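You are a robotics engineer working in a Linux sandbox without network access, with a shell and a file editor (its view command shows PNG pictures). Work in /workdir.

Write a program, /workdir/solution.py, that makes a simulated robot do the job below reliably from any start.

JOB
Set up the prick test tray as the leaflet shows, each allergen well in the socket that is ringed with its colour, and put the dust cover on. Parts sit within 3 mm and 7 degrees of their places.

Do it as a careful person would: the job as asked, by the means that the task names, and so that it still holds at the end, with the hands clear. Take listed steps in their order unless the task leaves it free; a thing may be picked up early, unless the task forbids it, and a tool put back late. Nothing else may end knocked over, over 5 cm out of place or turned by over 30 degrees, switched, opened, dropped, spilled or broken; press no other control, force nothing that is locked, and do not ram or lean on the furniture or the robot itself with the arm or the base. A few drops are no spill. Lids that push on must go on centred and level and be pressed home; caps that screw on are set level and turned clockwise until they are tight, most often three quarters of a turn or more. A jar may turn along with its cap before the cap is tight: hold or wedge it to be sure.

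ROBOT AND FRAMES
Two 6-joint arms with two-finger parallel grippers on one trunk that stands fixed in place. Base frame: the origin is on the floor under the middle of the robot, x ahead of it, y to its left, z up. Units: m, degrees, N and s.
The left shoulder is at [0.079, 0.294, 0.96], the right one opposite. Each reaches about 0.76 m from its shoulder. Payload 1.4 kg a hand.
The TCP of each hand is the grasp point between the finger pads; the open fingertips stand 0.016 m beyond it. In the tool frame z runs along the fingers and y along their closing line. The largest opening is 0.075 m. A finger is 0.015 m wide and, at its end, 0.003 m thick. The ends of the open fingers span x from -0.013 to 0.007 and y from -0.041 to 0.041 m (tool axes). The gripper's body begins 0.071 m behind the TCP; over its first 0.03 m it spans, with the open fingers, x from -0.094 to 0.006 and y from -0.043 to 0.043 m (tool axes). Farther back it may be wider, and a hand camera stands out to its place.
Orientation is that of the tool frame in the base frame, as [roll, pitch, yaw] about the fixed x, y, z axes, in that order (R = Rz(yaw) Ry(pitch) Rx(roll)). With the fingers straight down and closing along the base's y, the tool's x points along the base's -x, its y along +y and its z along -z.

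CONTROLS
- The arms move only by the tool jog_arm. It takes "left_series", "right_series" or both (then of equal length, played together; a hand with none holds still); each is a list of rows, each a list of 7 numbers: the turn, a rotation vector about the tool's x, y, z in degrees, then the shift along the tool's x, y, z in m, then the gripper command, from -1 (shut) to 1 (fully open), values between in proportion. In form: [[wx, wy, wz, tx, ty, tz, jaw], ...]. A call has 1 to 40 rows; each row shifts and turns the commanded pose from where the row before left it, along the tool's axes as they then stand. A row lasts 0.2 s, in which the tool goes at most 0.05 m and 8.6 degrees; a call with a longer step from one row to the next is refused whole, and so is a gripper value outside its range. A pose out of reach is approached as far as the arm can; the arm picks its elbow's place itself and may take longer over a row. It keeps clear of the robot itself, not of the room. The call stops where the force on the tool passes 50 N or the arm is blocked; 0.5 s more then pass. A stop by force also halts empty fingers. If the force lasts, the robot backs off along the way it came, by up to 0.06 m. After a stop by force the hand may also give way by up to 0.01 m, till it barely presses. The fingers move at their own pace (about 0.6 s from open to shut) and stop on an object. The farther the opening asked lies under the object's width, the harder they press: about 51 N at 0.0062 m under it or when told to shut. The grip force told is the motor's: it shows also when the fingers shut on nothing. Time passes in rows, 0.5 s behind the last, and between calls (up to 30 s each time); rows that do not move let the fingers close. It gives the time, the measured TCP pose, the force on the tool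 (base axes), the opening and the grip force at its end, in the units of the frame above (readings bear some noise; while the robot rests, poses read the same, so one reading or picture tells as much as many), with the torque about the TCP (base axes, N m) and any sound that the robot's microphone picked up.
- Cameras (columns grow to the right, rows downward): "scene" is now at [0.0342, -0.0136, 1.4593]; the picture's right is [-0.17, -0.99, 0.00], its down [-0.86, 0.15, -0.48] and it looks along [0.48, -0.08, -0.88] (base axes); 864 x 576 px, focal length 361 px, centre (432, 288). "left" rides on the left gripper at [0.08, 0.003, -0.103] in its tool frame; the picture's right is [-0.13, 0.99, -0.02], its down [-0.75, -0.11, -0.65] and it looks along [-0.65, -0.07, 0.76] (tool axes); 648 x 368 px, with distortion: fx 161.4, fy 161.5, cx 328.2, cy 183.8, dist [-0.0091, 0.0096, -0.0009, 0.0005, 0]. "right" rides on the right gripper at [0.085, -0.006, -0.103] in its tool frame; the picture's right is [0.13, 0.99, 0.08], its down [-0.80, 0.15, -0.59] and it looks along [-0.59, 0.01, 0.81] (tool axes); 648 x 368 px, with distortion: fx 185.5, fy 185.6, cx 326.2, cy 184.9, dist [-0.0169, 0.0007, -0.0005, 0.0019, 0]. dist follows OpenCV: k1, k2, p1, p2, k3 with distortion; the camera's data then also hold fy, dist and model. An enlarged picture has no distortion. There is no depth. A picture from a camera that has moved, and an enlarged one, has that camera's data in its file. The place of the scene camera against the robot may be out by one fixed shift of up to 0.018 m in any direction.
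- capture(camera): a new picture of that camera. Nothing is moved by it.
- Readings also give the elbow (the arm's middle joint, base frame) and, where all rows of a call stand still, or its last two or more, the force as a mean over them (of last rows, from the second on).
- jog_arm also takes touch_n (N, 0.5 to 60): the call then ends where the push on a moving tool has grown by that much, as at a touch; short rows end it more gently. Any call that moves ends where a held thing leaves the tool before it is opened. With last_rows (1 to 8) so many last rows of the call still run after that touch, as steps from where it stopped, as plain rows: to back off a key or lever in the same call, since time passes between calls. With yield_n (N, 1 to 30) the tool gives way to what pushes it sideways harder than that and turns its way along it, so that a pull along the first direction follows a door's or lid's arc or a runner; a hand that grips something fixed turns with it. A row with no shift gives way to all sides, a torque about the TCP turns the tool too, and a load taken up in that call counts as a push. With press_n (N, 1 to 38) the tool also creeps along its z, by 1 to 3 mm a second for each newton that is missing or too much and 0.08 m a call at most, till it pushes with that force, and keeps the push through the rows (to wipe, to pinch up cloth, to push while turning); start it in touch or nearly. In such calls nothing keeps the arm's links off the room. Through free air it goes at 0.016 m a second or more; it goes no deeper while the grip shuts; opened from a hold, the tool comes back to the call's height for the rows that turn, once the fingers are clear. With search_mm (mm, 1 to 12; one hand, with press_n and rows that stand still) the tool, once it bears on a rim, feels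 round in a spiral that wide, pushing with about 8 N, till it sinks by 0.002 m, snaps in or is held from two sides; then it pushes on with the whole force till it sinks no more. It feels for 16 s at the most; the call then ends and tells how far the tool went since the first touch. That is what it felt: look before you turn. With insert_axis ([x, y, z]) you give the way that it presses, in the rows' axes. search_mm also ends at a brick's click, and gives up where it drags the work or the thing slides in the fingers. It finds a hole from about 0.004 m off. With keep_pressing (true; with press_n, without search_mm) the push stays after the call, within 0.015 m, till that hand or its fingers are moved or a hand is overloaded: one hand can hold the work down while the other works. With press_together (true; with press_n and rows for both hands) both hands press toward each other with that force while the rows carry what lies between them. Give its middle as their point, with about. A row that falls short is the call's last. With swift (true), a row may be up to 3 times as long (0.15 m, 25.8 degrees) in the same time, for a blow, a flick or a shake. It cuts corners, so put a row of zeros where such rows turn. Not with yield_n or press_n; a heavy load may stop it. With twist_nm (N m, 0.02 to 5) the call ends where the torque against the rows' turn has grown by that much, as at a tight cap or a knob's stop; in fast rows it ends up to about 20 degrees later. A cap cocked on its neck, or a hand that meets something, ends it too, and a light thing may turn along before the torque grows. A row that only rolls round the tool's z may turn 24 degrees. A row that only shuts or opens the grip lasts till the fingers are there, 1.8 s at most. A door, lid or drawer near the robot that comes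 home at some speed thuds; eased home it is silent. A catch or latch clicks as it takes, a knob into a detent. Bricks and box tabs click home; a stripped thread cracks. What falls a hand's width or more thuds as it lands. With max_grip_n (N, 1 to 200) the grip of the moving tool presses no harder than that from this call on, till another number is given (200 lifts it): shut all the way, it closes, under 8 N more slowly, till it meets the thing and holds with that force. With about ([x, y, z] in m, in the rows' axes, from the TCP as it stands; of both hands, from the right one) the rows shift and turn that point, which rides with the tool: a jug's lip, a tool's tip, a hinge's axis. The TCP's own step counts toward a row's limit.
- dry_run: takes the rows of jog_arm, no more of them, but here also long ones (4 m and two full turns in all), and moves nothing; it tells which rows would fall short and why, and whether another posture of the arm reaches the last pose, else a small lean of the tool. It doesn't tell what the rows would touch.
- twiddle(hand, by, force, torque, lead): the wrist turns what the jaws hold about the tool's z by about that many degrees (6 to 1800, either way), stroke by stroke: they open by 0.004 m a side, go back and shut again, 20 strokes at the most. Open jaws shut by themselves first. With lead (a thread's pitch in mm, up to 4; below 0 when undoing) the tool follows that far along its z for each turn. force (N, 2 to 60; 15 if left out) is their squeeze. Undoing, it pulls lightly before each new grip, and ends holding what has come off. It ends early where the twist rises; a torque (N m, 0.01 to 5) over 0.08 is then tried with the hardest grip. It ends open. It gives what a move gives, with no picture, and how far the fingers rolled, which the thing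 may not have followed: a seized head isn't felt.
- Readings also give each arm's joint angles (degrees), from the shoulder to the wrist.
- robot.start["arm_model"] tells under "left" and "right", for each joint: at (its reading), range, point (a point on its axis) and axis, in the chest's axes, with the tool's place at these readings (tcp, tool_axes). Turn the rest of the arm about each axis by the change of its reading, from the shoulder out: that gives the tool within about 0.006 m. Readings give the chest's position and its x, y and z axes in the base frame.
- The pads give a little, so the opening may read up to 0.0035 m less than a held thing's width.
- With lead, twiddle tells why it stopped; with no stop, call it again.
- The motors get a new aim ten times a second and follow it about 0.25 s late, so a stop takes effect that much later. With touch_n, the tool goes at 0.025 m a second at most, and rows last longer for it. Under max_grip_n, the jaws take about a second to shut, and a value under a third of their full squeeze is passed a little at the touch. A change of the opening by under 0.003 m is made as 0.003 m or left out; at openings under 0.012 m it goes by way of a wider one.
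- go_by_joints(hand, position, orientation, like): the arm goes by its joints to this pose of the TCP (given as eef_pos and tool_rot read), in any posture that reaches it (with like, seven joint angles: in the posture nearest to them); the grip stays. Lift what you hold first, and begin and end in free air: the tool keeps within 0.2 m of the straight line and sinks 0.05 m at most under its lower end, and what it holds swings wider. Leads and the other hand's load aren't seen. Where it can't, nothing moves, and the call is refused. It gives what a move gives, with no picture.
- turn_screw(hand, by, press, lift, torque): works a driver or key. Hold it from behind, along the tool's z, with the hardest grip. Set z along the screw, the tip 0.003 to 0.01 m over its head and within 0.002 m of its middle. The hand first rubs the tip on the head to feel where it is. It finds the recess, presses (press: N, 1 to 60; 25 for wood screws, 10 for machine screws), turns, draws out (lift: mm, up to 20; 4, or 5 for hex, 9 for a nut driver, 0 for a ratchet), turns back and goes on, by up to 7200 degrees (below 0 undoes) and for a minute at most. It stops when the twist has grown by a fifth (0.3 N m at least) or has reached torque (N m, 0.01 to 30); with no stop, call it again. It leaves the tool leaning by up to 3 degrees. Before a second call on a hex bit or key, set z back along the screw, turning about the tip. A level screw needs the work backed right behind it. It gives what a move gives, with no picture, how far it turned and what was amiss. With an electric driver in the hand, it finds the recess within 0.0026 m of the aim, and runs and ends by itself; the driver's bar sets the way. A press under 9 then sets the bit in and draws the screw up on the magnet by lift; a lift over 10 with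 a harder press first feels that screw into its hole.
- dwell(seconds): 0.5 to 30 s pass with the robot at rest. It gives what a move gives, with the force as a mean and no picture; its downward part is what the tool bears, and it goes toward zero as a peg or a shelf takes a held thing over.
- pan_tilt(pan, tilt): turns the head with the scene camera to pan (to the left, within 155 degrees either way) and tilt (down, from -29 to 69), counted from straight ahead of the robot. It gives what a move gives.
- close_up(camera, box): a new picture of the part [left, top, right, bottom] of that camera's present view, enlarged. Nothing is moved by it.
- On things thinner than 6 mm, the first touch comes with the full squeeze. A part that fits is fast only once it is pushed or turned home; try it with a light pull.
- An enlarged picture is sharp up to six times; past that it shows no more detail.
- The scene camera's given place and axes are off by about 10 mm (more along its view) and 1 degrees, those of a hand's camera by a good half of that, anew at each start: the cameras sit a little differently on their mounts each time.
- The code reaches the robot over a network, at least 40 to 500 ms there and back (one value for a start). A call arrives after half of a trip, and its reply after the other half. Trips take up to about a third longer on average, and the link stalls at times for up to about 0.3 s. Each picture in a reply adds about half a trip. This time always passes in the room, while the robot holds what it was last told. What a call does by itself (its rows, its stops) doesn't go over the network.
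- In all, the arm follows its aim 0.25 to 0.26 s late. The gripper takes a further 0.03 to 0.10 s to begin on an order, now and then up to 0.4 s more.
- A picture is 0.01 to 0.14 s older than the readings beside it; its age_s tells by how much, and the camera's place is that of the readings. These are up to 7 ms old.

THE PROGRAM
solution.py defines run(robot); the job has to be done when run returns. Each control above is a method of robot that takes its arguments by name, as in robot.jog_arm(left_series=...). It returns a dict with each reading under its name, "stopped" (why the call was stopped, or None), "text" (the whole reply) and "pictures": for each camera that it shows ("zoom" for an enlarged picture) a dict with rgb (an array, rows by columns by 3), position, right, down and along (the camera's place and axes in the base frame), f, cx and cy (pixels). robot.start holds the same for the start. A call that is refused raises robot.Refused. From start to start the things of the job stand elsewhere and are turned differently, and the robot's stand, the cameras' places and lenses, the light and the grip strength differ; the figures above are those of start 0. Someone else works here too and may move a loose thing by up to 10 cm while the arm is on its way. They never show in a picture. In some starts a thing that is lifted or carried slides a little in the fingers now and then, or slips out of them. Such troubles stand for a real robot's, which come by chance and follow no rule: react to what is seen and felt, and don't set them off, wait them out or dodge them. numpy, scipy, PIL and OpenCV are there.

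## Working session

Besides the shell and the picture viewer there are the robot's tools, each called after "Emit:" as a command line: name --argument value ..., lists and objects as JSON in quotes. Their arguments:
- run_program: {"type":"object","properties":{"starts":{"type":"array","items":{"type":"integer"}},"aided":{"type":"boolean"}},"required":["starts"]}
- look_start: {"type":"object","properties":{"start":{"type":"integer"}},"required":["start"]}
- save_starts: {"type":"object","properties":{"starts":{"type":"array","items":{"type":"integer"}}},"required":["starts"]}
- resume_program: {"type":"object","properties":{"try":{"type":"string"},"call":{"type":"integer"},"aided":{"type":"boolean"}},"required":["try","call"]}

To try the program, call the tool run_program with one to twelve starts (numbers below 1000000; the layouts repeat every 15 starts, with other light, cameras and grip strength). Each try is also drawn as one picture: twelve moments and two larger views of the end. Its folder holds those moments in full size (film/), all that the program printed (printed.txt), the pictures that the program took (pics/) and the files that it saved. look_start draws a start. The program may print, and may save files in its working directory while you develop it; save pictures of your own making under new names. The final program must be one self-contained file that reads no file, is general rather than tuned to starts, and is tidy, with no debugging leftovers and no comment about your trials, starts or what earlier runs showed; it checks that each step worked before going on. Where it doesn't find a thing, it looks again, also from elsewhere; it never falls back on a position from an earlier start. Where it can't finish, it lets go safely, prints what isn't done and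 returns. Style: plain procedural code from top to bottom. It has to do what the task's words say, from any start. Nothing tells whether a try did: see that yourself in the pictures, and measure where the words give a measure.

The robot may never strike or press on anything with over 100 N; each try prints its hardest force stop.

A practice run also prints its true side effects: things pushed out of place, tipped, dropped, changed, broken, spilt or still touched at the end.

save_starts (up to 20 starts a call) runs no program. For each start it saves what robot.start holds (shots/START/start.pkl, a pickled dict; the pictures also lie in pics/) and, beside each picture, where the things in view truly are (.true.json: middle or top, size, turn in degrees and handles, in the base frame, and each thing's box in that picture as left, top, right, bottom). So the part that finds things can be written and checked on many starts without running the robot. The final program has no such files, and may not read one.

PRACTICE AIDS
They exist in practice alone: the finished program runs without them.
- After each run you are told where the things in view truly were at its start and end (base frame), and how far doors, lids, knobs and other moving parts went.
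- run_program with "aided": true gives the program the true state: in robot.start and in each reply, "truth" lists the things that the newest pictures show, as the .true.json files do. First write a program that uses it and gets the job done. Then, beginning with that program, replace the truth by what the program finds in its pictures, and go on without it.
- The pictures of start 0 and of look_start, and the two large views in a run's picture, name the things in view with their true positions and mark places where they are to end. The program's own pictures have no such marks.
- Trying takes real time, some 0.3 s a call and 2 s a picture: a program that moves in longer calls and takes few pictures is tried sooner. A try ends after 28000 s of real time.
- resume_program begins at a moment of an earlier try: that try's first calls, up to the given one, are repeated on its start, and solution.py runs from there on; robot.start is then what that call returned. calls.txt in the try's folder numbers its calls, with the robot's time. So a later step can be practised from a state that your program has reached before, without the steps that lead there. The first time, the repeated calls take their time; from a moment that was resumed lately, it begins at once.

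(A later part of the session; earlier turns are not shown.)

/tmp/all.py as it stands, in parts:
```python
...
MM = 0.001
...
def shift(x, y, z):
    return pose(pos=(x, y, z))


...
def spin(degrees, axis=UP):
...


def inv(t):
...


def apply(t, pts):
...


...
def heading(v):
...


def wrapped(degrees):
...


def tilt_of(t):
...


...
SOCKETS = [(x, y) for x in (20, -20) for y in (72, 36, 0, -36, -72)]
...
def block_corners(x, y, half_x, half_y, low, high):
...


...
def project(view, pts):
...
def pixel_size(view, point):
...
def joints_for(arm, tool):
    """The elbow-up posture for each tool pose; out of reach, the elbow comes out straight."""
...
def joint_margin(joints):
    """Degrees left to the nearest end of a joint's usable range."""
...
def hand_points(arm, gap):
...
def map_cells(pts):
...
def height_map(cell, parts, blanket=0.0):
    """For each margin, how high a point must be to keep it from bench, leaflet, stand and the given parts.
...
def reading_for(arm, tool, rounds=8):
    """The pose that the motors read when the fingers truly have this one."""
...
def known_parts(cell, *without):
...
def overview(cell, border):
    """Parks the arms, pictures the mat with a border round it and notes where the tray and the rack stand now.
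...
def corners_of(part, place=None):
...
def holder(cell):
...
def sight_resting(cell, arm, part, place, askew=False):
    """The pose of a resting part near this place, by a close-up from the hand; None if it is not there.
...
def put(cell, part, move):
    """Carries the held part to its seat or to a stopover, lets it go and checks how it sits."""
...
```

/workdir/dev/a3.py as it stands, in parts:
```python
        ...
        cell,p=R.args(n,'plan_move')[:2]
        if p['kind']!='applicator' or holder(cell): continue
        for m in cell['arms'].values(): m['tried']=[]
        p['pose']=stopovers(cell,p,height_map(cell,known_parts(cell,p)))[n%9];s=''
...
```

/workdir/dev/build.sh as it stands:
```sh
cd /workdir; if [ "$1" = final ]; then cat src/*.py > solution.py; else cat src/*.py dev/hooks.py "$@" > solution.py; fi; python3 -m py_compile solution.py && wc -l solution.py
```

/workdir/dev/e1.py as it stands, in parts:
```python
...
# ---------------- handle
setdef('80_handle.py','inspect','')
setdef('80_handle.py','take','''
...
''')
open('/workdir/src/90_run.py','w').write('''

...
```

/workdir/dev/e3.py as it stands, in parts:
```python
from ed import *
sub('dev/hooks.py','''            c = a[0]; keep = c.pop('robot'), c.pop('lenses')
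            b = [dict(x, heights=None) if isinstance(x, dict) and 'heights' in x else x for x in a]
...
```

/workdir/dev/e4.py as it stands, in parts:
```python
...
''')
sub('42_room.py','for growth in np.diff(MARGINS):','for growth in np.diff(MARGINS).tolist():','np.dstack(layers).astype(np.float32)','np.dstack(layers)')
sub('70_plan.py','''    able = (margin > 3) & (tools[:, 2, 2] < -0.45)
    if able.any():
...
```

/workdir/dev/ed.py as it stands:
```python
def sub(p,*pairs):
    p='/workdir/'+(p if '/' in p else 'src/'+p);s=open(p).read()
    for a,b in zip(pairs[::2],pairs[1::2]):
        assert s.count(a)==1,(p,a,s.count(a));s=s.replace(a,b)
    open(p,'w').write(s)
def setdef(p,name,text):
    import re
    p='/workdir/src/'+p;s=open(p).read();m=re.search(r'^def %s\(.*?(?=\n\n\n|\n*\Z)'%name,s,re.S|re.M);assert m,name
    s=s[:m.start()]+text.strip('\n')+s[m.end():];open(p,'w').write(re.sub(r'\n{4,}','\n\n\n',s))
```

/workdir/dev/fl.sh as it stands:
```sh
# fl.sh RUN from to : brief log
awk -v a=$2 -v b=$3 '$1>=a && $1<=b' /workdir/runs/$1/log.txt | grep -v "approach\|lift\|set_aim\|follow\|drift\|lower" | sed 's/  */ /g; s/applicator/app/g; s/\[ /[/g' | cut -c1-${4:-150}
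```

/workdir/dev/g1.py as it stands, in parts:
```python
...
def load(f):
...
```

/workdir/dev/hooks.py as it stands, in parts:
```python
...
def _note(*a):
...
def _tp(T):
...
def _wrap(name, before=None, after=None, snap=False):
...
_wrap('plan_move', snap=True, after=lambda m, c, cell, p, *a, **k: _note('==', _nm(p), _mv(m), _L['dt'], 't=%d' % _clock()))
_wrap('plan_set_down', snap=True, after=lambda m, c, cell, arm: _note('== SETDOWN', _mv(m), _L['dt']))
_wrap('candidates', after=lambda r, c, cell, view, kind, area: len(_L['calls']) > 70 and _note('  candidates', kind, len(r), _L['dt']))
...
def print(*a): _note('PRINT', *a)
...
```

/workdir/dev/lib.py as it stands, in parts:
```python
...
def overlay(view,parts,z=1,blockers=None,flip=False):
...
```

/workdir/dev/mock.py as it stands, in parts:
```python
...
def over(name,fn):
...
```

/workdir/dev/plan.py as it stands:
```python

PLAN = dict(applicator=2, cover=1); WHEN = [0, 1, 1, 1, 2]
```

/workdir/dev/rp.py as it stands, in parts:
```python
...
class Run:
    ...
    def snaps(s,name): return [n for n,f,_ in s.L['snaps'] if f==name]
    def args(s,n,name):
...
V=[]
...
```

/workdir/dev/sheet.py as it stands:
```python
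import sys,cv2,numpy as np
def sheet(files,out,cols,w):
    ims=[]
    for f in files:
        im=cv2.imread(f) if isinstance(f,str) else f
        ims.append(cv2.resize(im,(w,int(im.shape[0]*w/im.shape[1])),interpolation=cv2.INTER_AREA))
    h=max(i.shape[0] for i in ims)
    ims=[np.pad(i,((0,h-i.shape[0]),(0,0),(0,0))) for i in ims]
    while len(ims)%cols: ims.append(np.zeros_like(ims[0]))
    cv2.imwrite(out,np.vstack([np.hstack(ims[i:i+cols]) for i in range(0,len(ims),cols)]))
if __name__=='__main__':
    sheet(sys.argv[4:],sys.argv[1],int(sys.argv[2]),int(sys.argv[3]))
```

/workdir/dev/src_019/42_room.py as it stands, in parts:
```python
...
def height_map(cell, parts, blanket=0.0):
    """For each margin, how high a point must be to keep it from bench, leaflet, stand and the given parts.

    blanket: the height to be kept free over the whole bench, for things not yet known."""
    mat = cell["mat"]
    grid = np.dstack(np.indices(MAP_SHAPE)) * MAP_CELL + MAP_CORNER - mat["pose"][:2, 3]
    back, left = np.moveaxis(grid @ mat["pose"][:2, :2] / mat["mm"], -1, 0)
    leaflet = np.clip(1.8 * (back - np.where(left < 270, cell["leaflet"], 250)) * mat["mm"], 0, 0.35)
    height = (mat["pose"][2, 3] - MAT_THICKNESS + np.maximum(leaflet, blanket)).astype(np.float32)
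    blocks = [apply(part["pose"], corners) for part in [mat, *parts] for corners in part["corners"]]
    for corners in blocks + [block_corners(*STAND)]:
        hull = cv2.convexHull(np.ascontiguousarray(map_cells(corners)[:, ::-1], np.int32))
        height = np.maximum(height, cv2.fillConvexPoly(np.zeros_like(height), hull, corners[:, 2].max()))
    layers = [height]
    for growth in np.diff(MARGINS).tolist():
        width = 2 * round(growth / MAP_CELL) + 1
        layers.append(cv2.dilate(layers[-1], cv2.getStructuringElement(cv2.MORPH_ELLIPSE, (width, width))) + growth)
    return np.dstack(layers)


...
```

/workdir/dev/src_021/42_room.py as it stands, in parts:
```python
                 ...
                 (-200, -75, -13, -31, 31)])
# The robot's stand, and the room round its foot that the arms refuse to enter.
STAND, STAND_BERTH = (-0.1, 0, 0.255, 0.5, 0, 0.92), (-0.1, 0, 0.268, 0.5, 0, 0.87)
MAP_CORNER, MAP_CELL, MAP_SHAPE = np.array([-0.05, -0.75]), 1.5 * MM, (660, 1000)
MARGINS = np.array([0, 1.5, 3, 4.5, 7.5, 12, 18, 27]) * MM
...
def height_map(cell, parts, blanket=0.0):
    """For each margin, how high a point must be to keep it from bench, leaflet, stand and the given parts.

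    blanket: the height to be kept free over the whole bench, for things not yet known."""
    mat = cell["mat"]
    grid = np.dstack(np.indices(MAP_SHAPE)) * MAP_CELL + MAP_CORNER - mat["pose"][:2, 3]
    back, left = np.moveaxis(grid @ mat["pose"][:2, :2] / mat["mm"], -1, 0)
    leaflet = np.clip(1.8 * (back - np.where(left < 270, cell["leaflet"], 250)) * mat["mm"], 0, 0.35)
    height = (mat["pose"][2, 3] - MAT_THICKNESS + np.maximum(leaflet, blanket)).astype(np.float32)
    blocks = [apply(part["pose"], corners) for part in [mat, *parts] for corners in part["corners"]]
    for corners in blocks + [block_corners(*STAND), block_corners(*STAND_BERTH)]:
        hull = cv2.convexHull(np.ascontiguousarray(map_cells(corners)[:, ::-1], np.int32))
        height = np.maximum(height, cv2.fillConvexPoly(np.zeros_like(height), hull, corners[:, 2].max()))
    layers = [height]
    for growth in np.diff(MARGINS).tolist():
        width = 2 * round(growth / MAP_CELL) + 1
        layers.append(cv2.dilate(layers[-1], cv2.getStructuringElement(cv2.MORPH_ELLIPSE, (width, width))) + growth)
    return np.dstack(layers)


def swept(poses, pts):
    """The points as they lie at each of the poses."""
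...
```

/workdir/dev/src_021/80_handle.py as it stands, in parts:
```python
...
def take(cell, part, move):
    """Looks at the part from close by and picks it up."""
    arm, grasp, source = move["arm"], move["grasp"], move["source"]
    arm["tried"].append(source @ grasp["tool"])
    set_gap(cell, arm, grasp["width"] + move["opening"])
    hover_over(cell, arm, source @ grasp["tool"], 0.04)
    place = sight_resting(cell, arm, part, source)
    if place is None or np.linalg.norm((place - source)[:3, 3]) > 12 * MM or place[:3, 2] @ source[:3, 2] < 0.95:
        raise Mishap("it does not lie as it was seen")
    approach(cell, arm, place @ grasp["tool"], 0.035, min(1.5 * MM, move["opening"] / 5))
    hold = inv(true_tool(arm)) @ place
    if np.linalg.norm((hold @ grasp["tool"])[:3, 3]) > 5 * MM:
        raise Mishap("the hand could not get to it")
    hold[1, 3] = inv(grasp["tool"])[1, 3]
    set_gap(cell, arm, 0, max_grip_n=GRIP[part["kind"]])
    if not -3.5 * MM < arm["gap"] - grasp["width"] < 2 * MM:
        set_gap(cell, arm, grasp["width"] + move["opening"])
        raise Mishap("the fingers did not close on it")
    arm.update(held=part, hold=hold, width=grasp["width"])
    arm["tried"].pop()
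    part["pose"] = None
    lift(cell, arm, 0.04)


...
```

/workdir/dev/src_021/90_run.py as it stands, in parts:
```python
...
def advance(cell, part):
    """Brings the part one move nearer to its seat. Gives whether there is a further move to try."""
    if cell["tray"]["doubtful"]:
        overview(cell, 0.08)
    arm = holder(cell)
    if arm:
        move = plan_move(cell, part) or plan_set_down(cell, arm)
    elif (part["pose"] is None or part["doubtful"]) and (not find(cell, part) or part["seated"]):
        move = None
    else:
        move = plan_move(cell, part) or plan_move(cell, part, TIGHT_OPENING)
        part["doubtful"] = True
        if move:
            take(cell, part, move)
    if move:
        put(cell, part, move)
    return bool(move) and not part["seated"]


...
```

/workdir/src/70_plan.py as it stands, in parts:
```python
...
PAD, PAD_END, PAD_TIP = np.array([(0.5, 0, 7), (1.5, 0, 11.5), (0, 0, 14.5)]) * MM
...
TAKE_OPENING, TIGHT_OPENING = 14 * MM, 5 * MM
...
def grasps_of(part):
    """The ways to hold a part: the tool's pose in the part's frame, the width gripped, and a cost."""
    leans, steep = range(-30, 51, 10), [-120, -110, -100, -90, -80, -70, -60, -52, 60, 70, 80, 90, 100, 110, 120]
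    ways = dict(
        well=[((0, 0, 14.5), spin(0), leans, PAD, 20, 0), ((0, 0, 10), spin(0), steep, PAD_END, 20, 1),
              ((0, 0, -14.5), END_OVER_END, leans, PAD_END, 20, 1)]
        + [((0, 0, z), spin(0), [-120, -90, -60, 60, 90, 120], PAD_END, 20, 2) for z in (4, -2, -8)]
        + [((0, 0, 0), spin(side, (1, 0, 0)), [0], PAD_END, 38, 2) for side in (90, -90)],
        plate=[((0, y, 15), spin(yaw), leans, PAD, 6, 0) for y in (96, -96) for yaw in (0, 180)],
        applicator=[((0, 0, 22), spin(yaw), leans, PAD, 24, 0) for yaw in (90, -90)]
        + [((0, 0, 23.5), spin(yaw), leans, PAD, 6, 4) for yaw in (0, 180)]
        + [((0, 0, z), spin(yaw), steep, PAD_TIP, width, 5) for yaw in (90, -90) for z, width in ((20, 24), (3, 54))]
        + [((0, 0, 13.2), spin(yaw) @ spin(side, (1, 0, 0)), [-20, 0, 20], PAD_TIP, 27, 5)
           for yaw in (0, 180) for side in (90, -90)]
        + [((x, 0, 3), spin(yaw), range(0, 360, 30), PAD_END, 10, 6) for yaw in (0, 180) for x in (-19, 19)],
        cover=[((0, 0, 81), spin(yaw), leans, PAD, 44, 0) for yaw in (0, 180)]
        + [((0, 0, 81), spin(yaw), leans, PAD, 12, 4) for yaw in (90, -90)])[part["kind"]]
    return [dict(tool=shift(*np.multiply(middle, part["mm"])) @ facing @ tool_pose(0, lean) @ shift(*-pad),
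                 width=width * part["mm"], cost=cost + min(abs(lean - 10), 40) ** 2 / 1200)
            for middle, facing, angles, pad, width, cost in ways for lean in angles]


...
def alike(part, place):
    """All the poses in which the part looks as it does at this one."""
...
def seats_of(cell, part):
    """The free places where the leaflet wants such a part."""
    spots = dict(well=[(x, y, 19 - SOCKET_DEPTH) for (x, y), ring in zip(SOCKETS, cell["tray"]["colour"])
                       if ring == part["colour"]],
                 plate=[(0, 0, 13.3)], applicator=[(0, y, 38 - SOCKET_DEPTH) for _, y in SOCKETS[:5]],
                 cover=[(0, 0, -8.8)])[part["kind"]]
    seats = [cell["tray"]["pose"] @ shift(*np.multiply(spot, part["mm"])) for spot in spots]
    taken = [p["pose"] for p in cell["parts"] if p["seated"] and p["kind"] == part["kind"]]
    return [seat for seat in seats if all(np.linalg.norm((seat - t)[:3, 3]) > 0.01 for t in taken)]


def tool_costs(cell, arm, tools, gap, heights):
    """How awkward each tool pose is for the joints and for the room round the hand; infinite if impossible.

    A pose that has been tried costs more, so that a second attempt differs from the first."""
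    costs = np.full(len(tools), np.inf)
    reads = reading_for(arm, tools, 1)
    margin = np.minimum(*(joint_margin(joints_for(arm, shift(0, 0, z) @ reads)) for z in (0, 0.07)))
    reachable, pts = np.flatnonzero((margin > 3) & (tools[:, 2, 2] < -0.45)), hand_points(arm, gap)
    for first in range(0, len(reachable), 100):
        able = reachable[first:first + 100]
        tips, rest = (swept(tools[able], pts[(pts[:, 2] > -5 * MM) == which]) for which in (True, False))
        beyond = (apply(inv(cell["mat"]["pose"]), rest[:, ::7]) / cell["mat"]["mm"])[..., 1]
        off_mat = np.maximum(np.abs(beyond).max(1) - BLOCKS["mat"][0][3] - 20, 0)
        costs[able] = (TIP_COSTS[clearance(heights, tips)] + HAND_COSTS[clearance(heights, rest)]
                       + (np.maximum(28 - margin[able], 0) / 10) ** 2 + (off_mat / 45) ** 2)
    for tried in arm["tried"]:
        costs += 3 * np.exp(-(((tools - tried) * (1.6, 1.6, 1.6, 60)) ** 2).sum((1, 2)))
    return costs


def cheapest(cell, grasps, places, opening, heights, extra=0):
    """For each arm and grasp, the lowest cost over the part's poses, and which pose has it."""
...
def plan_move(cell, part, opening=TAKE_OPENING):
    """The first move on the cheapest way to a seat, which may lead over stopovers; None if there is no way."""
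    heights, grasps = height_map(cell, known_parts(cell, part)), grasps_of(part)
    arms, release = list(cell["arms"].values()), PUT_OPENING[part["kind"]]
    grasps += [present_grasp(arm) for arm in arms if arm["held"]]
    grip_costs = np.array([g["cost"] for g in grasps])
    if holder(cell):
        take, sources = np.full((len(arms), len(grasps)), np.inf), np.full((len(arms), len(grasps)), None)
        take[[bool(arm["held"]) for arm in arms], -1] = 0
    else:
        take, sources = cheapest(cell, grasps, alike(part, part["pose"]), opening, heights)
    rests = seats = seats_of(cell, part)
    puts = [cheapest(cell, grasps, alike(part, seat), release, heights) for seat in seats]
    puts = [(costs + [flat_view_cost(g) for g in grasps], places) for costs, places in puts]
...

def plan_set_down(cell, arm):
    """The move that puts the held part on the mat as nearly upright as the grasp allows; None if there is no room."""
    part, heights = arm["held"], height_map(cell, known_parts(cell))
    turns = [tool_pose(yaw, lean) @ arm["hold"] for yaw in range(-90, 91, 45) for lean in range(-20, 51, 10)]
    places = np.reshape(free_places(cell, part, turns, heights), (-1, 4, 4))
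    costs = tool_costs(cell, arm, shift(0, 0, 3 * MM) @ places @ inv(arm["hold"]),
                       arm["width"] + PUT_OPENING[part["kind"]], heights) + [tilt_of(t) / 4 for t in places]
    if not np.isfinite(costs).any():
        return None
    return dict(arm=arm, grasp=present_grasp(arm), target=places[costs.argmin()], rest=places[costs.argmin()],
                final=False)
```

```bash
cd /workdir/dev; python3 - <<'E'
s=open('a3.py').read()
s=s.replace("if p['kind']!='applicator' or holder(cell): continue","if p['kind']!='cover' or holder(cell) or o: continue\n        for K in range(5):\n         cell,p=R.args(n,'plan_move')[:2];p=sorted([q for q in cell['parts'] if q['kind']=='applicator'],key=lambda q:-q['pose'][1,3])[K]")
L=s.split('\n');i=[k for k,l in enumerate(L) if "m['tried']" in l][0]
L[i:-2]=[' '+l for l in L[i:-2]];open('a4.py','w').write('\n'.join(L))
E
timeout 570 python3 a4.py 019_start{0,1,2,6,8,9,10,12} 018_start{3,4,5,7,11,13,14}
```

```text
_start0 l-81/60w22@2 l-81/60w22@1 l-81/60w51@0 NO NO 1s
_start1 l-91/60w53@2 l-91/60w53@1 l-91/60w53@0 NO NO 2s
_start2 Sl-92/60w53@2 Sl-92/60w53@1 r87/60w23@0 r87/60w23@-1 NO 2s
_start6 Sl-94/60w22@2 Sl-94/60w22@1 Sl-94/60w50@0 Sl-94/60w50@-1 NO 2s
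_start8 Sl-74/60w53@2 Sl-74/60w53@1 Sl-74/60w53@0 NO NO 1s
_start9 Sl-88/60w23@2 Sl-88/60w52@1 Sr91/60w23@0 NO NO 2s
start10 Sl-83/60w23@2 Sl-83/60w23@1 Sl-83/60w23@0 Sl-83/60w23@-1 NO 2s
start12 Sl-91/60w52@2 Sl-91/60w52@1 Sl-91/60w52@0 Sl-91/60w23@-1 NO 1s
_start3 Sl-95/60w22@2 Sl-95/60w22@1 Sl-95/60w22@0 Sl-95/60w22@-1 NO 2s
_start4 Sl-82/60w22@2 Sl-82/60w50@1 Sl-82/60w50@0 Sl-82/60w22@-1 NO 2s
_start5 Sl-86/60w50@2 Sl-86/60w22@1 Sl-86/60w22@0 Sl-86/60w50@-1 NO 2s
_start7 l-98/60w51@2 l-98/60w22@1 r81/60w22@0 NO NO 2s
start11 NO Sr77/60w23@1 Sr77/60w23@0 NO NO 1s
start13 Sl-89/60w22@2 Sl-89/60w51@1 Sl-89/60w51@0 Sr90/60w22@-1 Sr90/60w22@-2 2s
start14 l-78/60w23@2 l-78/60w23@1 l-78/60w23@0 NO Sr101/60w23@-2 2s
```

```bash
cd /workdir/dev; for f in $(grep -l "slipped" ../runs/01[2-9]*/log.txt ../runs/022_start8/log.txt); do echo $f | cut -c9-20; grep -m1 -B3 -A3 "slipped" $f | sed 's/  */ /g' | cut -c1-125 | grep -v "set_aim\|grip"; done
```

```text
016_start4/l
 195 lift [-1.7 1. 37.8 0.2 0.3 0.2] gap 17.50
 197 STOP stopped in row 5 (left hand): the held thing left the tool; the commanded pose is now the measured one
 197 PRINT white well: it slipped out of the fingers
 198 lift [ 0.8 0.2 40.3 0.1 0. 0. ] gap 0.00
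 206 survey 9.48 [('whit', '[457. 74. 759.]t90')]
 208 approach x1 [-1.2 -3.4 3.5 0.5 -0.3 -0.1] F [ 0.6 -0.4 -0.4]
018_start0/l
 183 approach x1 [ 1.8 0.2 2.8 0.1 -0.7 0.2] F [0.5 0.1 0.6]
 184 hold well=0.83 tray=0.82 dhold [ 0.2 -0. -0.2 0.1 0.2 -0. ] drift [ 3.5 -4.3 0.4 0.1 0. -0. ] miss [-1.7 4.4 44.4 -0.1 -
 185 STOP stopped in row 3 (left hand): the held thing left the tool; the commanded pose is now the measured one
 185 PRINT brown well: it slipped out of the fingers
 186 lift [-1.3 2.1 41.4 0.2 0.1 0.1] gap 0.00
 188 approach x1 [ 2.5 -2. 7. -0.2 -0.4 0.2] F [ 0.4 -0.5 -0.2]
 189 INSPECT well=0.91 [ -7. -0.1 3.7 1.1 4. -107.6] left [306.2 69.2 769.2] t2 TRUE [324. 67. 762.] t0
018_start13/
 102 approach x2 [-0.3 0.2 -0.5 -0.1 -0.1 -0.1] F [-0.7 -0.9 -0.1]
 104 STOP stopped in row 6 (right hand): the held thing left the tool; the commanded pose is now the measured one
 104 PRINT green well: it slipped out of the fingers
 105 lift [-1.1 -1.9 43.4 -0.5 0.2 -0. ] gap 0.00
 107 approach x1 [ 3.9 -0.5 7.9 1. -0.4 -0.3] F [-0.9 -0.7 1.2]
 108 INSPECT well=0.69 [-1.3 -0. 1. 0.1 -0.3 87.7] right [339.7 87.1 762.1] t0 TRUE [334. 86. 760.] t0
019_start8/l
 281 approach x1 [ 0.4 -0.2 -0.5 0.2 -0.2 0.1] F [-0.4 0.4 1.4]
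 283 STOP stopped in row 6 (left hand): the held thing left the tool; the commanded pose is now the measured one
 283 PRINT plate: it slipped out of the fingers
 285 lift [ 0.1 0.3 41.2 -0. 0. 0.1] gap 0.00
 287 approach x1 [ 1. -1.1 5.8 0.2 -0.5 -0.4] F [-0.3 1. -1.2]
022_start8/l
 82 lift [-1.2 0. 39.3 -0.1 0.4 0. ] gap 18.70
 83 STOP stopped in row 8 (left hand): the held thing left the tool; the commanded pose is now the measured one
 83 PRINT brown well: it slipped out of the fingers
 85 lift [ 0.3 0.4 47.3 0.1 -0.5 -0. ] gap 0.00
 87 approach x1 [ 2.2 0.6 8.4 0.6 -0.4 -0.2] F [-0.8 0.2 0.5]
```

```bash
cd /workdir/dev; python3 - <<'E'
from ed import *
sub('70_plan.py','''    """The free places where the leaflet wants such a part."""''','''    """The free places where the leaflet wants such a part, in the order in which they are best filled.

    The middle applicator comes last: the hand can lean there, as it must with one that has fallen over."""''',"for _, y in SOCKETS[:5]],","for y in (72, 36, -36, -72, 0)],")
E
sh build.sh; cat > a5.py <<'E'
from rp import *
def tp(T):
    psi=heading(T[:3,1])-90;f=spin(psi)[:3,0];return '%d/%d'%(wrapped(psi),round(np.degrees(np.arctan2(T[:3,2]@f,-T[2,2]))))
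lib.park=lambda *a:0;hv=lib.hand_view;ims=[];C=[]
for d,n,k in((8,437,'h'),(12,387,'h'),(2,351,'h'),(7,371,'h'),(14,344,'h'),(13,433,'s')):
    R=Run('022_start%d'%d)
    if k=='h':
        a=R.args(n-1,'sight_resting');cell,arm,p,pl=a[:4];lib.hand_view=hv;tr=R.calls[n-1][2]['truth']
    else:
        a=R.args(n,'overview');cell=a[0];v,_=overview(*a);lib.hand_view=lambda *a:v;arm=cell['arms']['left'];p=[p for p in cell['parts'] if p['pose'] is None][0];tr=[x for k in range(n,R.n) for x in R.calls[k][2].get('truth',[])]
    tr=[x for x in tr if 'applic' in x['name'] and x.get('tilt',0)>10][-1];c=np.array(tr['centre'])
    T=sight_resting(cell,arm,p,shift(*c),True);print(d,c,tr['tilt'],tr['foot_top_z'],end=' ')
    if T is None: print('none');continue
    v=V[-1] if k=='h' else v;im=overlay(v,[dict(p,pose=T)],1);h=int(.05/pixel_size(v,c));ims.append(cv2.resize(cv2.getRectSubPix(im,(2*h,2*h),tuple(map(float,project(v,T[:3,3])))),(230,230)))
    p['pose']=T;print((T[:3,3]*1000).round(),round(tilt_of(T)),'low',round((corners_of(p)[:,2].min()-cell['mat']['pose'][2,3])*1000,1),end=' ')
    for o in(TAKE_OPENING,TIGHT_OPENING):
        m=plan_move(cell,p,o);tk=cheapest(cell,grasps_of(p),alike(p,T),o,height_map(cell,known_parts(cell,p)))[0]
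        print('|',np.isfinite(tk).sum(),'%.1f'%tk.min(),m and (tp(m['source']@m['grasp']['tool']),round(m['grasp']['width']*1000),bool(m['final'])),end=' ')
    print();cell.pop('robot');cell.pop('lenses');cell.pop('last_view',0);cell.pop('first_view',0);C.append((cell,p))
pickle.dump(C,open('/workdir/cal/fallen.pkl','wb'));sheet(ims,'/tmp/a.png',6,230)
E
python3 a5.py
```

```text
1852 solution.py
8 [0.51 0.15 0.79] 91 [0.78, 0.794] [504. 153. 792.] 92 low 47.3 | 46 0.9 None | 52 1.7 None 
12 [0.41 0.08 0.76] 95 [0.754, 0.768] none
2 [ 0.52 -0.13  0.77] 106 [0.749, 0.786] [ 521. -131.  762.] 105 low -5.5 | 0 inf None | 0 inf None 
7 [ 0.51 -0.03  0.76] 95 [0.754, 0.768] [511. -29. 759.] 95 low -6.2 | 0 inf None | 0 inf None 
14 [ 0.57 -0.1   0.76] 95 [0.753, 0.767] [ 575. -108.  758.] 103 low -8.9 | 0 inf None | 0 inf None 
13 [ 0.49 -0.18  0.76] 104 [0.738, 0.781] [ 495. -178.  760.] 103 low 5.6 | 0 inf None | 0 inf None 
```

View /tmp/a.png

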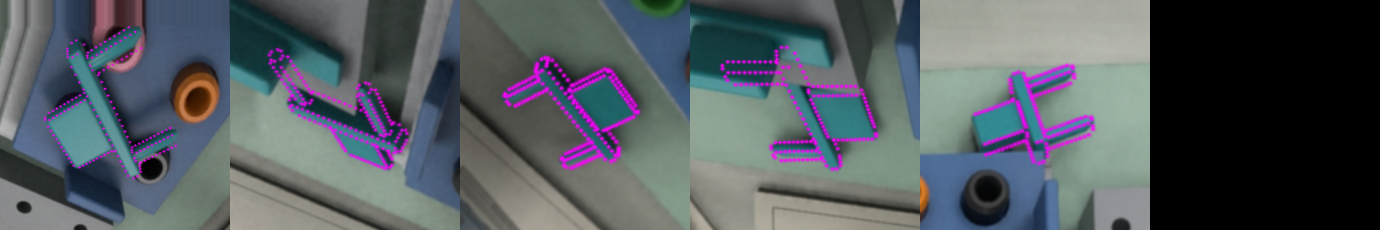

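```bash
cd /workdir/dev; cat > a6.py <<'E'
from lib import *
for cell,p in pickle.load(open('/workdir/cal/fallen.pkl','rb')):
    p['pose']=shift(0,0,max(cell['mat']['pose'][2,3]-corners_of(p)[:,2].min(),0))@p['pose']
    H=height_map(cell,known_parts(cell,p));arm=cell['arms']['right'];o=[]
    for g in grasps_of(p):
        T=p['pose']@g['tool']
        if T[2,2]>-.45: continue
        jm=max(joint_margin(joints_for(a,reading_for(a,T,1))) for a in cell['arms'].values())
        pts=hand_points(arm,g['width']+TIGHT_OPENING);w=apply(T,pts);c=map_cells(w);l=H[c[:,0],c[:,1],np.where(pts[:,2]>-.005,0,1)]-w[:,2]
        if jm>3: o.append((round(l.max()*1000,1),round(g['width']*1000),(pts[l.argmax()]*1000).round().tolist(),round(T[2,2],2)))
    print((apply(inv(cell['tray']['pose']),p['pose'][:3,3])/p['mm']).round(),(inv(cell['tray']['pose'])@p['pose'])[:3,[0,2]].T.round(1).tolist(),len(o),str(sorted(o)[:3]).replace('np.float64',''))
E
python3 a6.py
```

```text
[-13. -53.  31.] [[0.8, -0.5, -0.0], [-0.5, -0.8, -0.0]] 33 [((-6.3), 54, [-4.0, 32.0, 16.0], (-1.0)), ((-6.3), 54, [4.0, -32.0, 16.0], (-1.0)), ((-6.2), 24, [-4.0, -14.0, 16.0], (-1.0))]
[  46. -132.   -9.] [[-0.4, 0.9, 0.3], [0.9, 0.4, -0.3]] 3 [((-0.4), 24, [7.0, -17.0, 16.0], (-0.93)), ((14.9), 54, [-4.0, 32.0, 16.0], (-0.93)), ((15.6), 54, [-4.0, 32.0, 16.0], (-0.95))]
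[104.  54. -15.] [[-0.0, -1.0, -0.1], [-1.0, 0.0, -0.1]] 13 [((-2.0), 25, [7.0, 18.0, 16.0], (-0.99)), ((-1.8), 23, [7.0, -17.0, 16.0], (-0.99)), ((-1.5), 25, [-4.0, 18.0, 16.0], (-0.96))]
[  64. -161.  -13.] [[-1.0, -0.0, 0.1], [-0.0, 1.0, -0.2]] 1 [((44.5), 24, [106.0, -19.0, -95.0], (-0.63))]
[ 65. -99.   1.] [[-0.9, -0.1, 0.5], [-0.2, 1.0, -0.2]] 8 [((15.0), 10, [-32.0, -45.0, -62.0], (-0.51)), ((15.4), 10, [7.0, -10.0, 16.0], (-0.51)), ((28.8), 10, [-15.0, 14.0, -7.0], (-0.51))]
```

```bash
cd /workdir/dev; python3 - <<'E'
from ed import *
sub('70_plan.py',"[-20, 0, 20], PAD_TIP, 27, 5)","range(-60, 61, 15), PAD_TIP, 27, 5)")
E
sh build.sh; python3 a6.py
```

```text
1852 solution.py
[-13. -53.  31.] [[0.8, -0.5, -0.0], [-0.5, -0.8, -0.0]] 36 [((-6.4), 27, [7.0, 20.0, 11.0], (-0.72)), ((-6.3), 54, [-4.0, 32.0, 16.0], (-1.0)), ((-6.3), 54, [4.0, -32.0, 16.0], (-1.0))]
[  46. -132.   -9.] [[-0.4, 0.9, 0.3], [0.9, 0.4, -0.3]] 4 [((-0.4), 24, [7.0, -17.0, 16.0], (-0.93)), ((14.9), 54, [-4.0, 32.0, 16.0], (-0.93)), ((15.6), 54, [-4.0, 32.0, 16.0], (-0.95))]
[104.  54. -15.] [[-0.0, -1.0, -0.1], [-1.0, 0.0, -0.1]] 21 [((-2.0), 25, [7.0, 18.0, 16.0], (-0.99)), ((-1.8), 23, [7.0, -17.0, 16.0], (-0.99)), ((-1.8), 25, [-4.0, 18.0, 16.0], (-0.98))]
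[  64. -161.  -13.] [[-1.0, -0.0, 0.1], [-0.0, 1.0, -0.2]] 4 [((2.2), 27, [7.0, 19.0, 16.0], (-0.88)), ((9.9), 27, [7.0, 45.0, -62.0], (-0.75)), ((44.5), 24, [106.0, -19.0, -95.0], (-0.63))]
[ 65. -99.   1.] [[-0.9, -0.1, 0.5], [-0.2, 1.0, -0.2]] 12 [((-1.1), 26, [7.0, 18.0, 16.0], (-0.97)), ((3.1), 26, [7.0, 23.0, -7.0], (-0.93)), ((9.2), 26, [7.0, 22.0, -3.0], (-0.83))]
```

```bash
cd /workdir/dev; grep -c NOPLAN ../runs/01[89]*/log.txt ../runs/021*/log.txt | grep -v ":0" | tr '\n' ' '; python3 - <<'E'
from ed import *
sub('70_plan.py','''def plan_set_down(cell, arm):''','''def plan_pick_up(cell, part):
    """Any way to get hold of an awkwardly placed part, even with the fingertips brushing what it lies on; or None."""
    heights, grasps = height_map(cell, known_parts(cell, part)) - 3 * MM, grasps_of(part)
    costs, sources = cheapest(cell, grasps, alike(part, part["pose"]), TIGHT_OPENING, heights)
    side, grasp = np.unravel_index(np.argmin(costs + [g["cost"] / 2 for g in grasps]), costs.shape)
    if np.isinf(costs.min()):
        return None
    return dict(arm=list(cell["arms"].values())[side], grasp=grasps[grasp], source=sources[side, grasp],
                opening=TIGHT_OPENING)


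def plan_set_down(cell, arm):''')
sub('90_run.py',"plan_move(cell, part, TIGHT_OPENING)\n","plan_move(cell, part, TIGHT_OPENING) or plan_pick_up(cell, part)\n","    if move:\n        put(","    if move and \"target\" in move:\n        put(")
sub('dev/hooks.py',"_wrap('plan_set_down'","_wrap('plan_pick_up', snap=True, after=lambda m, c, cell, p: _note('== PICKUP', m and (m['arm']['side'], _tp(m['source'] @ m['grasp']['tool']), m['grasp']['width'])))\n_wrap('plan_set_down'")
E
echo; sh fl.sh 022_start7 405 480 118 | grep -v "hold" | head -14; echo; sh fl.sh 022_start12 695 1100 125 | head -24
```

```text
../runs/019_start9/log.txt:1 ../runs/021_start40/log.txt:4 
 408 candidates app 11 4.99
 411 INSPECT appl=0.75 [-1.2 -0.8 -1.3 -0.2 -0.5 0.5] left [507.2 -33. 762.4] t94 TRUE [511. -32. 761.] t95
 411 == app right -12/14>90/10 w50 c6.3 stopover t90 1.29 t=837
 417 resting appl=0.72 [-0.3 0.9 1.5 0.5 1.8 -0.7]
 419 grip 49.60 F [0.5 -0.4 2.4]
 429 INSPECT appl=0.82 [-1.3 0.6 3.9 2.5 -0. -0.3] right [298.8 82.1 767.5] t92 TRUE [305. 79. 761.] t95
 429 == app left -90/-2>45/0 w50 c6.3 stopover t90 1.52 t=886
 435 resting appl=0.75 [0.8 -1.4 -1.7 1.7 1.1 0.2]
 437 grip 49.60 F [0.1 1. 1.9]
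 447 INSPECT appl=0.72 [-1.1 -1.3 0.4 -2.9 3.6 0.5] left [329.3 89.7 764. ] t94 TRUE [336. 92. 761.] t95
 447 == app left 45/-35>-99/60 w50 c6.3 1.33 t=938
 451 resting appl=0.80 [-0.4 2.1 0.4 0.2 -1.9 -0.6]
 453 grip 49.60 F [0.4 0.1 2.1]
 468 NOT SEATED tray=0.69 appl=0.00 [0. 0. 0. -0. -0. -180.]

 695 FAULT cover [462.3 -170.2 835.3]
 698 PRINT cover: it slipped out of the fingers
 703 INSPECT cove=0.78 [-13. -36.2 -32.6 26.6 -11.2 -3.7] right [451.6 -205.5 760.3] t12 
 703 == cover right -25/36>88/40 w11 c4.8 0.24 t=1596
 707 resting cove=0.70 [-0.5 -1.5 -0.2 -0.8 0.7 0.1]
 711 grip 11.10 F [0.2 -0.4 -1.1]
 713 STOP stopped in row 10 (right hand): the held thing left the tool; the commanded pose is now the measured one
 713 PRINT cover: it slipped out of the fingers
 718 INSPECT cove=0.38 None right [482.2 -144.8 778.6] t9 
 726 candidates cover 4 5.98
 729 INSPECT cove=0.33 None left [449.8 53.4 787.9] t0 
 732 INSPECT cove=0.37 None left [477.1 49.5 787.8] t0 
 746 candidates cover 4 9.03
 752 candidates cover 4 1.38
 758 candidates cover 4 1.42
 764 candidates cover 4 1.37
 767 INSPECT cove=0.42 None left [482.9 114.1 787.6] t0 
 773 candidates cover 4 1.49
 776 INSPECT cove=0.34 None left [388.9 -51.1 753.2] t0 
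 779 INSPECT cove=0.38 None left [452.3 119.7 787.6] t0 
 787 candidates cover 4 1.41
 790 INSPECT cove=0.39 None right [430.3 -91.3 778.2] t0 
 793 INSPECT cove=0.42 None right [449.1 -140.4 753.2] t0 
 799 candidates cover 4 1.30
```

```bash
cd /workdir/dev; grep "== blue\|INSPECT" ../runs/021_start40/log.txt | sed 's/  */ /g' | cut -c1-120; sh fl.sh 022_start12 930 1100 110 | grep -v "candid" | tail -9; sh build.sh; python3 show.py 022_start12 703 718 
```

```text
 116 INSPECT well=0.77 [-1.3 -1.1 -0.1 -3.1 89.9 -1. ] left [265.4 269.9 754.6] t91 
 202 == blue NOPLAN 0.11 t=413
 202 == blue NOPLAN 0.11 t=413
 287 INSPECT well=0.85 [ 3. -5.1 3.7 6.1 -5.1 -125.6] left [196.6 5.1 767.2] t6 
 287 == blue NOPLAN 0.12 t=607
 287 == blue NOPLAN 0.12 t=607
 298 INSPECT well=0.86 [ -0.9 0.4 4.7 -0.5 -3.5 -72.5] right [192.7 10.6 768.2] t3 
 298 == blue right 0/-28>96/-30 w19 c1.3 stopover t0 6.81 t=638
 312 == blue left -84/30>-84/30 w19 c0.3 0.12 t=681
 984 INSPECT cove=0.28 None left [339.6 111.4 753.2] t0 
 987 INSPECT cove=0.32 None left [336.1 151.3 753.2] t0 
 998 INSPECT cove=0.43 None right [448.6 -248.7 745.2] t0 
1001 INSPECT cove=0.41 None right [460.1 -142.3 753.2] t0 
1010 INSPECT cove=0.34 None right [365.3 -88.6 778.2] t0 
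1015 INSPECT cove=0.29 None left [361.7 -198.7 753.2] t0 
1023 survey 7.21 [('red', '[524. 123. 778.]t1'), ('brow', '[524. 89. 778.]t1'), ('gree', '[522. 55. 778.]t1'),
1023 PRINT Not seated: cover
1023 PRINT Not done: dust cover
1864 solution.py
```

View /tmp/a.png

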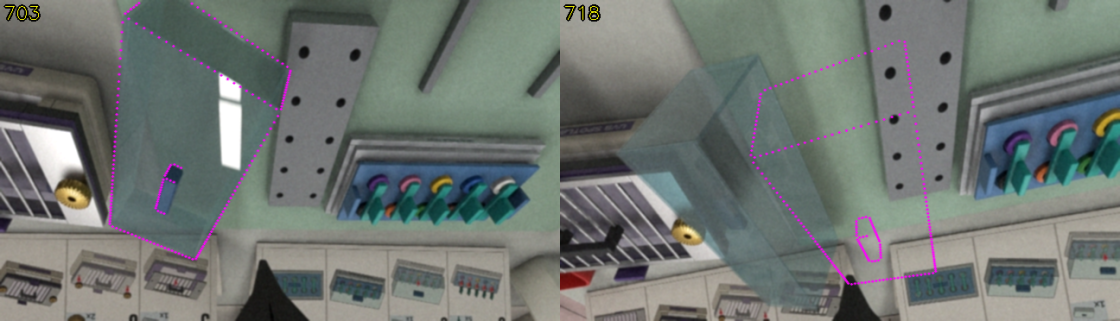

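```bash
cd /workdir/dev; python3 - <<'E'
from ed import *
sub('42_room.py',"[block_corners(*STAND), block_corners(*STAND_BERTH)]","[block_corners(*STAND)]","# The robot's stand, and the room round its foot that the arms refuse to enter.\nSTAND, STAND_BERTH = (-0.1, 0, 0.255, 0.5, 0, 0.92), (-0.1, 0, 0.268, 0.5, 0, 0.87)\n","# The robot's stand, and the x and z of the corner round it that an arm, by its own readings, refuses to enter.\nSTAND, STAND_BERTH = (-0.1, 0, 0.255, 0.5, 0, 0.92), (0.164, 0.87)\n")
sub('70_plan.py','''(off_mat / 45) ** 2)
''','''(off_mat / 45) ** 2)
        costs[able[(swept(reads[able], pts[::3])[..., ::2] < STAND_BERTH).all(2).any(1)]] = np.inf
''','''    heights, grasps = height_map(cell, known_parts(cell, part)) - 3 * MM, grasps_of(part)
''','''    heights = height_map(cell, known_parts(cell, part)) - 3 * MM
    slants = {angle: shift(*PAD) @ spin(angle, (1, 0, 0)) @ shift(*-PAD) for angle in (0, 10, -10, 20, -20)}
    grasps = [dict(g, tool=g["tool"] @ slant, slant=slant, cost=g["cost"] / 2 + angle ** 2 / 60)
              for g in grasps_of(part) for angle, slant in slants.items()]
''','''[g["cost"] / 2 for g in grasps]''','''[g["cost"] for g in grasps]''',
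'''    """Any way to get hold of an awkwardly placed part, even with the fingertips brushing what it lies on; or None."""''',
'''    """Any way to get hold of an awkwardly placed part, or None.

    The fingertips may brush what it lies on, and the fingers may close at a slant, so that they turn it."""''',
"    leans, steep = range(-30, 51, 10), [-120, -110, -100, -90, -80, -70, -60, -52, 60, 70, 80, 90, 100, 110, 120]","    leans, steep = range(-30, 51, 10), [*range(-120, -59, 10), -52, -40, *range(60, 121, 10)]")
sub('80_handle.py',"arm.update(held=part, hold=hold,","arm.update(held=part, hold=grasp.get(\"slant\", np.eye(4)) @ hold,")
E
sh build.sh; cat > a7.py <<'E'
from rp import *
def tp(T):
    psi=heading(T[:3,1])-90;f=spin(psi)[:3,0];return '%d/%d'%(wrapped(psi),round(np.degrees(np.arctan2(T[:3,2]@f,-T[2,2]))))
def show(cell,p):
    for k,f in enumerate((plan_move,lambda c,p:plan_move(c,p,TIGHT_OPENING),plan_pick_up)):
        m=f(cell,p)
        if m: return 'NTP'[k]+m['arm']['side'][0]+tp(m['source']@m['grasp']['tool'])+('' if m.get('final') else 'S')+('c%.0f'%m['grasp']['cost'])
    return 'NONE'
for d in('019_start10','021_start40'):
    R=Run(d)
    for n in R.snaps('plan_move'):
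        cell,p=R.args(n,'plan_move')[:2]
        if p['colour']=='blue': break
    T=p['pose'];o=[]
    for dx in(-12,-8,-4,0,4):
        p['pose']=shift(dx*MM,0,0)@T;o.append(show(cell,p))
    print(d,T[0,3].round(3),o)
print([show(c,dict.update(p,pose=shift(0,0,max(c['mat']['pose'][2,3]-corners_of(p)[:,2].min(),0))@p['pose']) or p) for c,p in pickle.load(open('/workdir/cal/fallen.pkl','rb'))])
E
python3 a7.py;  python3 -c "
import pickle;L=pickle.load(open('/workdir/runs/022_start12/log.pkl','rb'));r=L['calls'][712][2];print(r['right_force'],r['right_eef_pos'],r['right_tool_rot'])"
```

```text
1870 solution.py
019_start10 0.198 ['Pr-42/-31Sc2', 'Nl-23/-30c1', 'Nl-11/-30c1', 'Nl-60/-20c1', 'Nl-60/-20c1']
021_start40 0.197 ['Nr-23/-34Sc2', 'Nr-23/-34Sc2', 'Nr-23/-34Sc2', 'Nr-47/-35Sc2', 'Nr-47/-35Sc2']
['Pl-17/14Sc3', 'Pr108/17Sc9', 'Nl78/-11Sc6', 'Pr17/25Sc4', 'Pr12/2Sc4']
[-1.7, -0.8, -1.7] [0.4894, -0.1482, 0.9277] [174.0, 33.7, -178.8]
```

```bash
cd /workdir/dev; printf "\nPLAN = dict(well=2, plate=0.5, applicator=1, cover=0.5); WHEN = [0, 1, 1, 1, 2, 3]\n" > plan.py; sh build.sh; python3 mock.py 018_start3 2>&1 | tail -2 | cut -c1-150;  sh build.sh dev/plan.py dev/fault.py
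```

```text
1870 solution.py
['plate: the tray is not where it was', 'The tray is set up and covered.'] calls 408 real 50 cpu 53 MB 274
 56 == red left -12/-10>84/-10 w18 c0.3 0.10 t=103 | 73 == brown left -23/30>36/30 w18 c0.3 0.09 t=0 | 90 == green right 48/30>84/30 w18 c0.3 0.11 t=0
1895 solution.py
```

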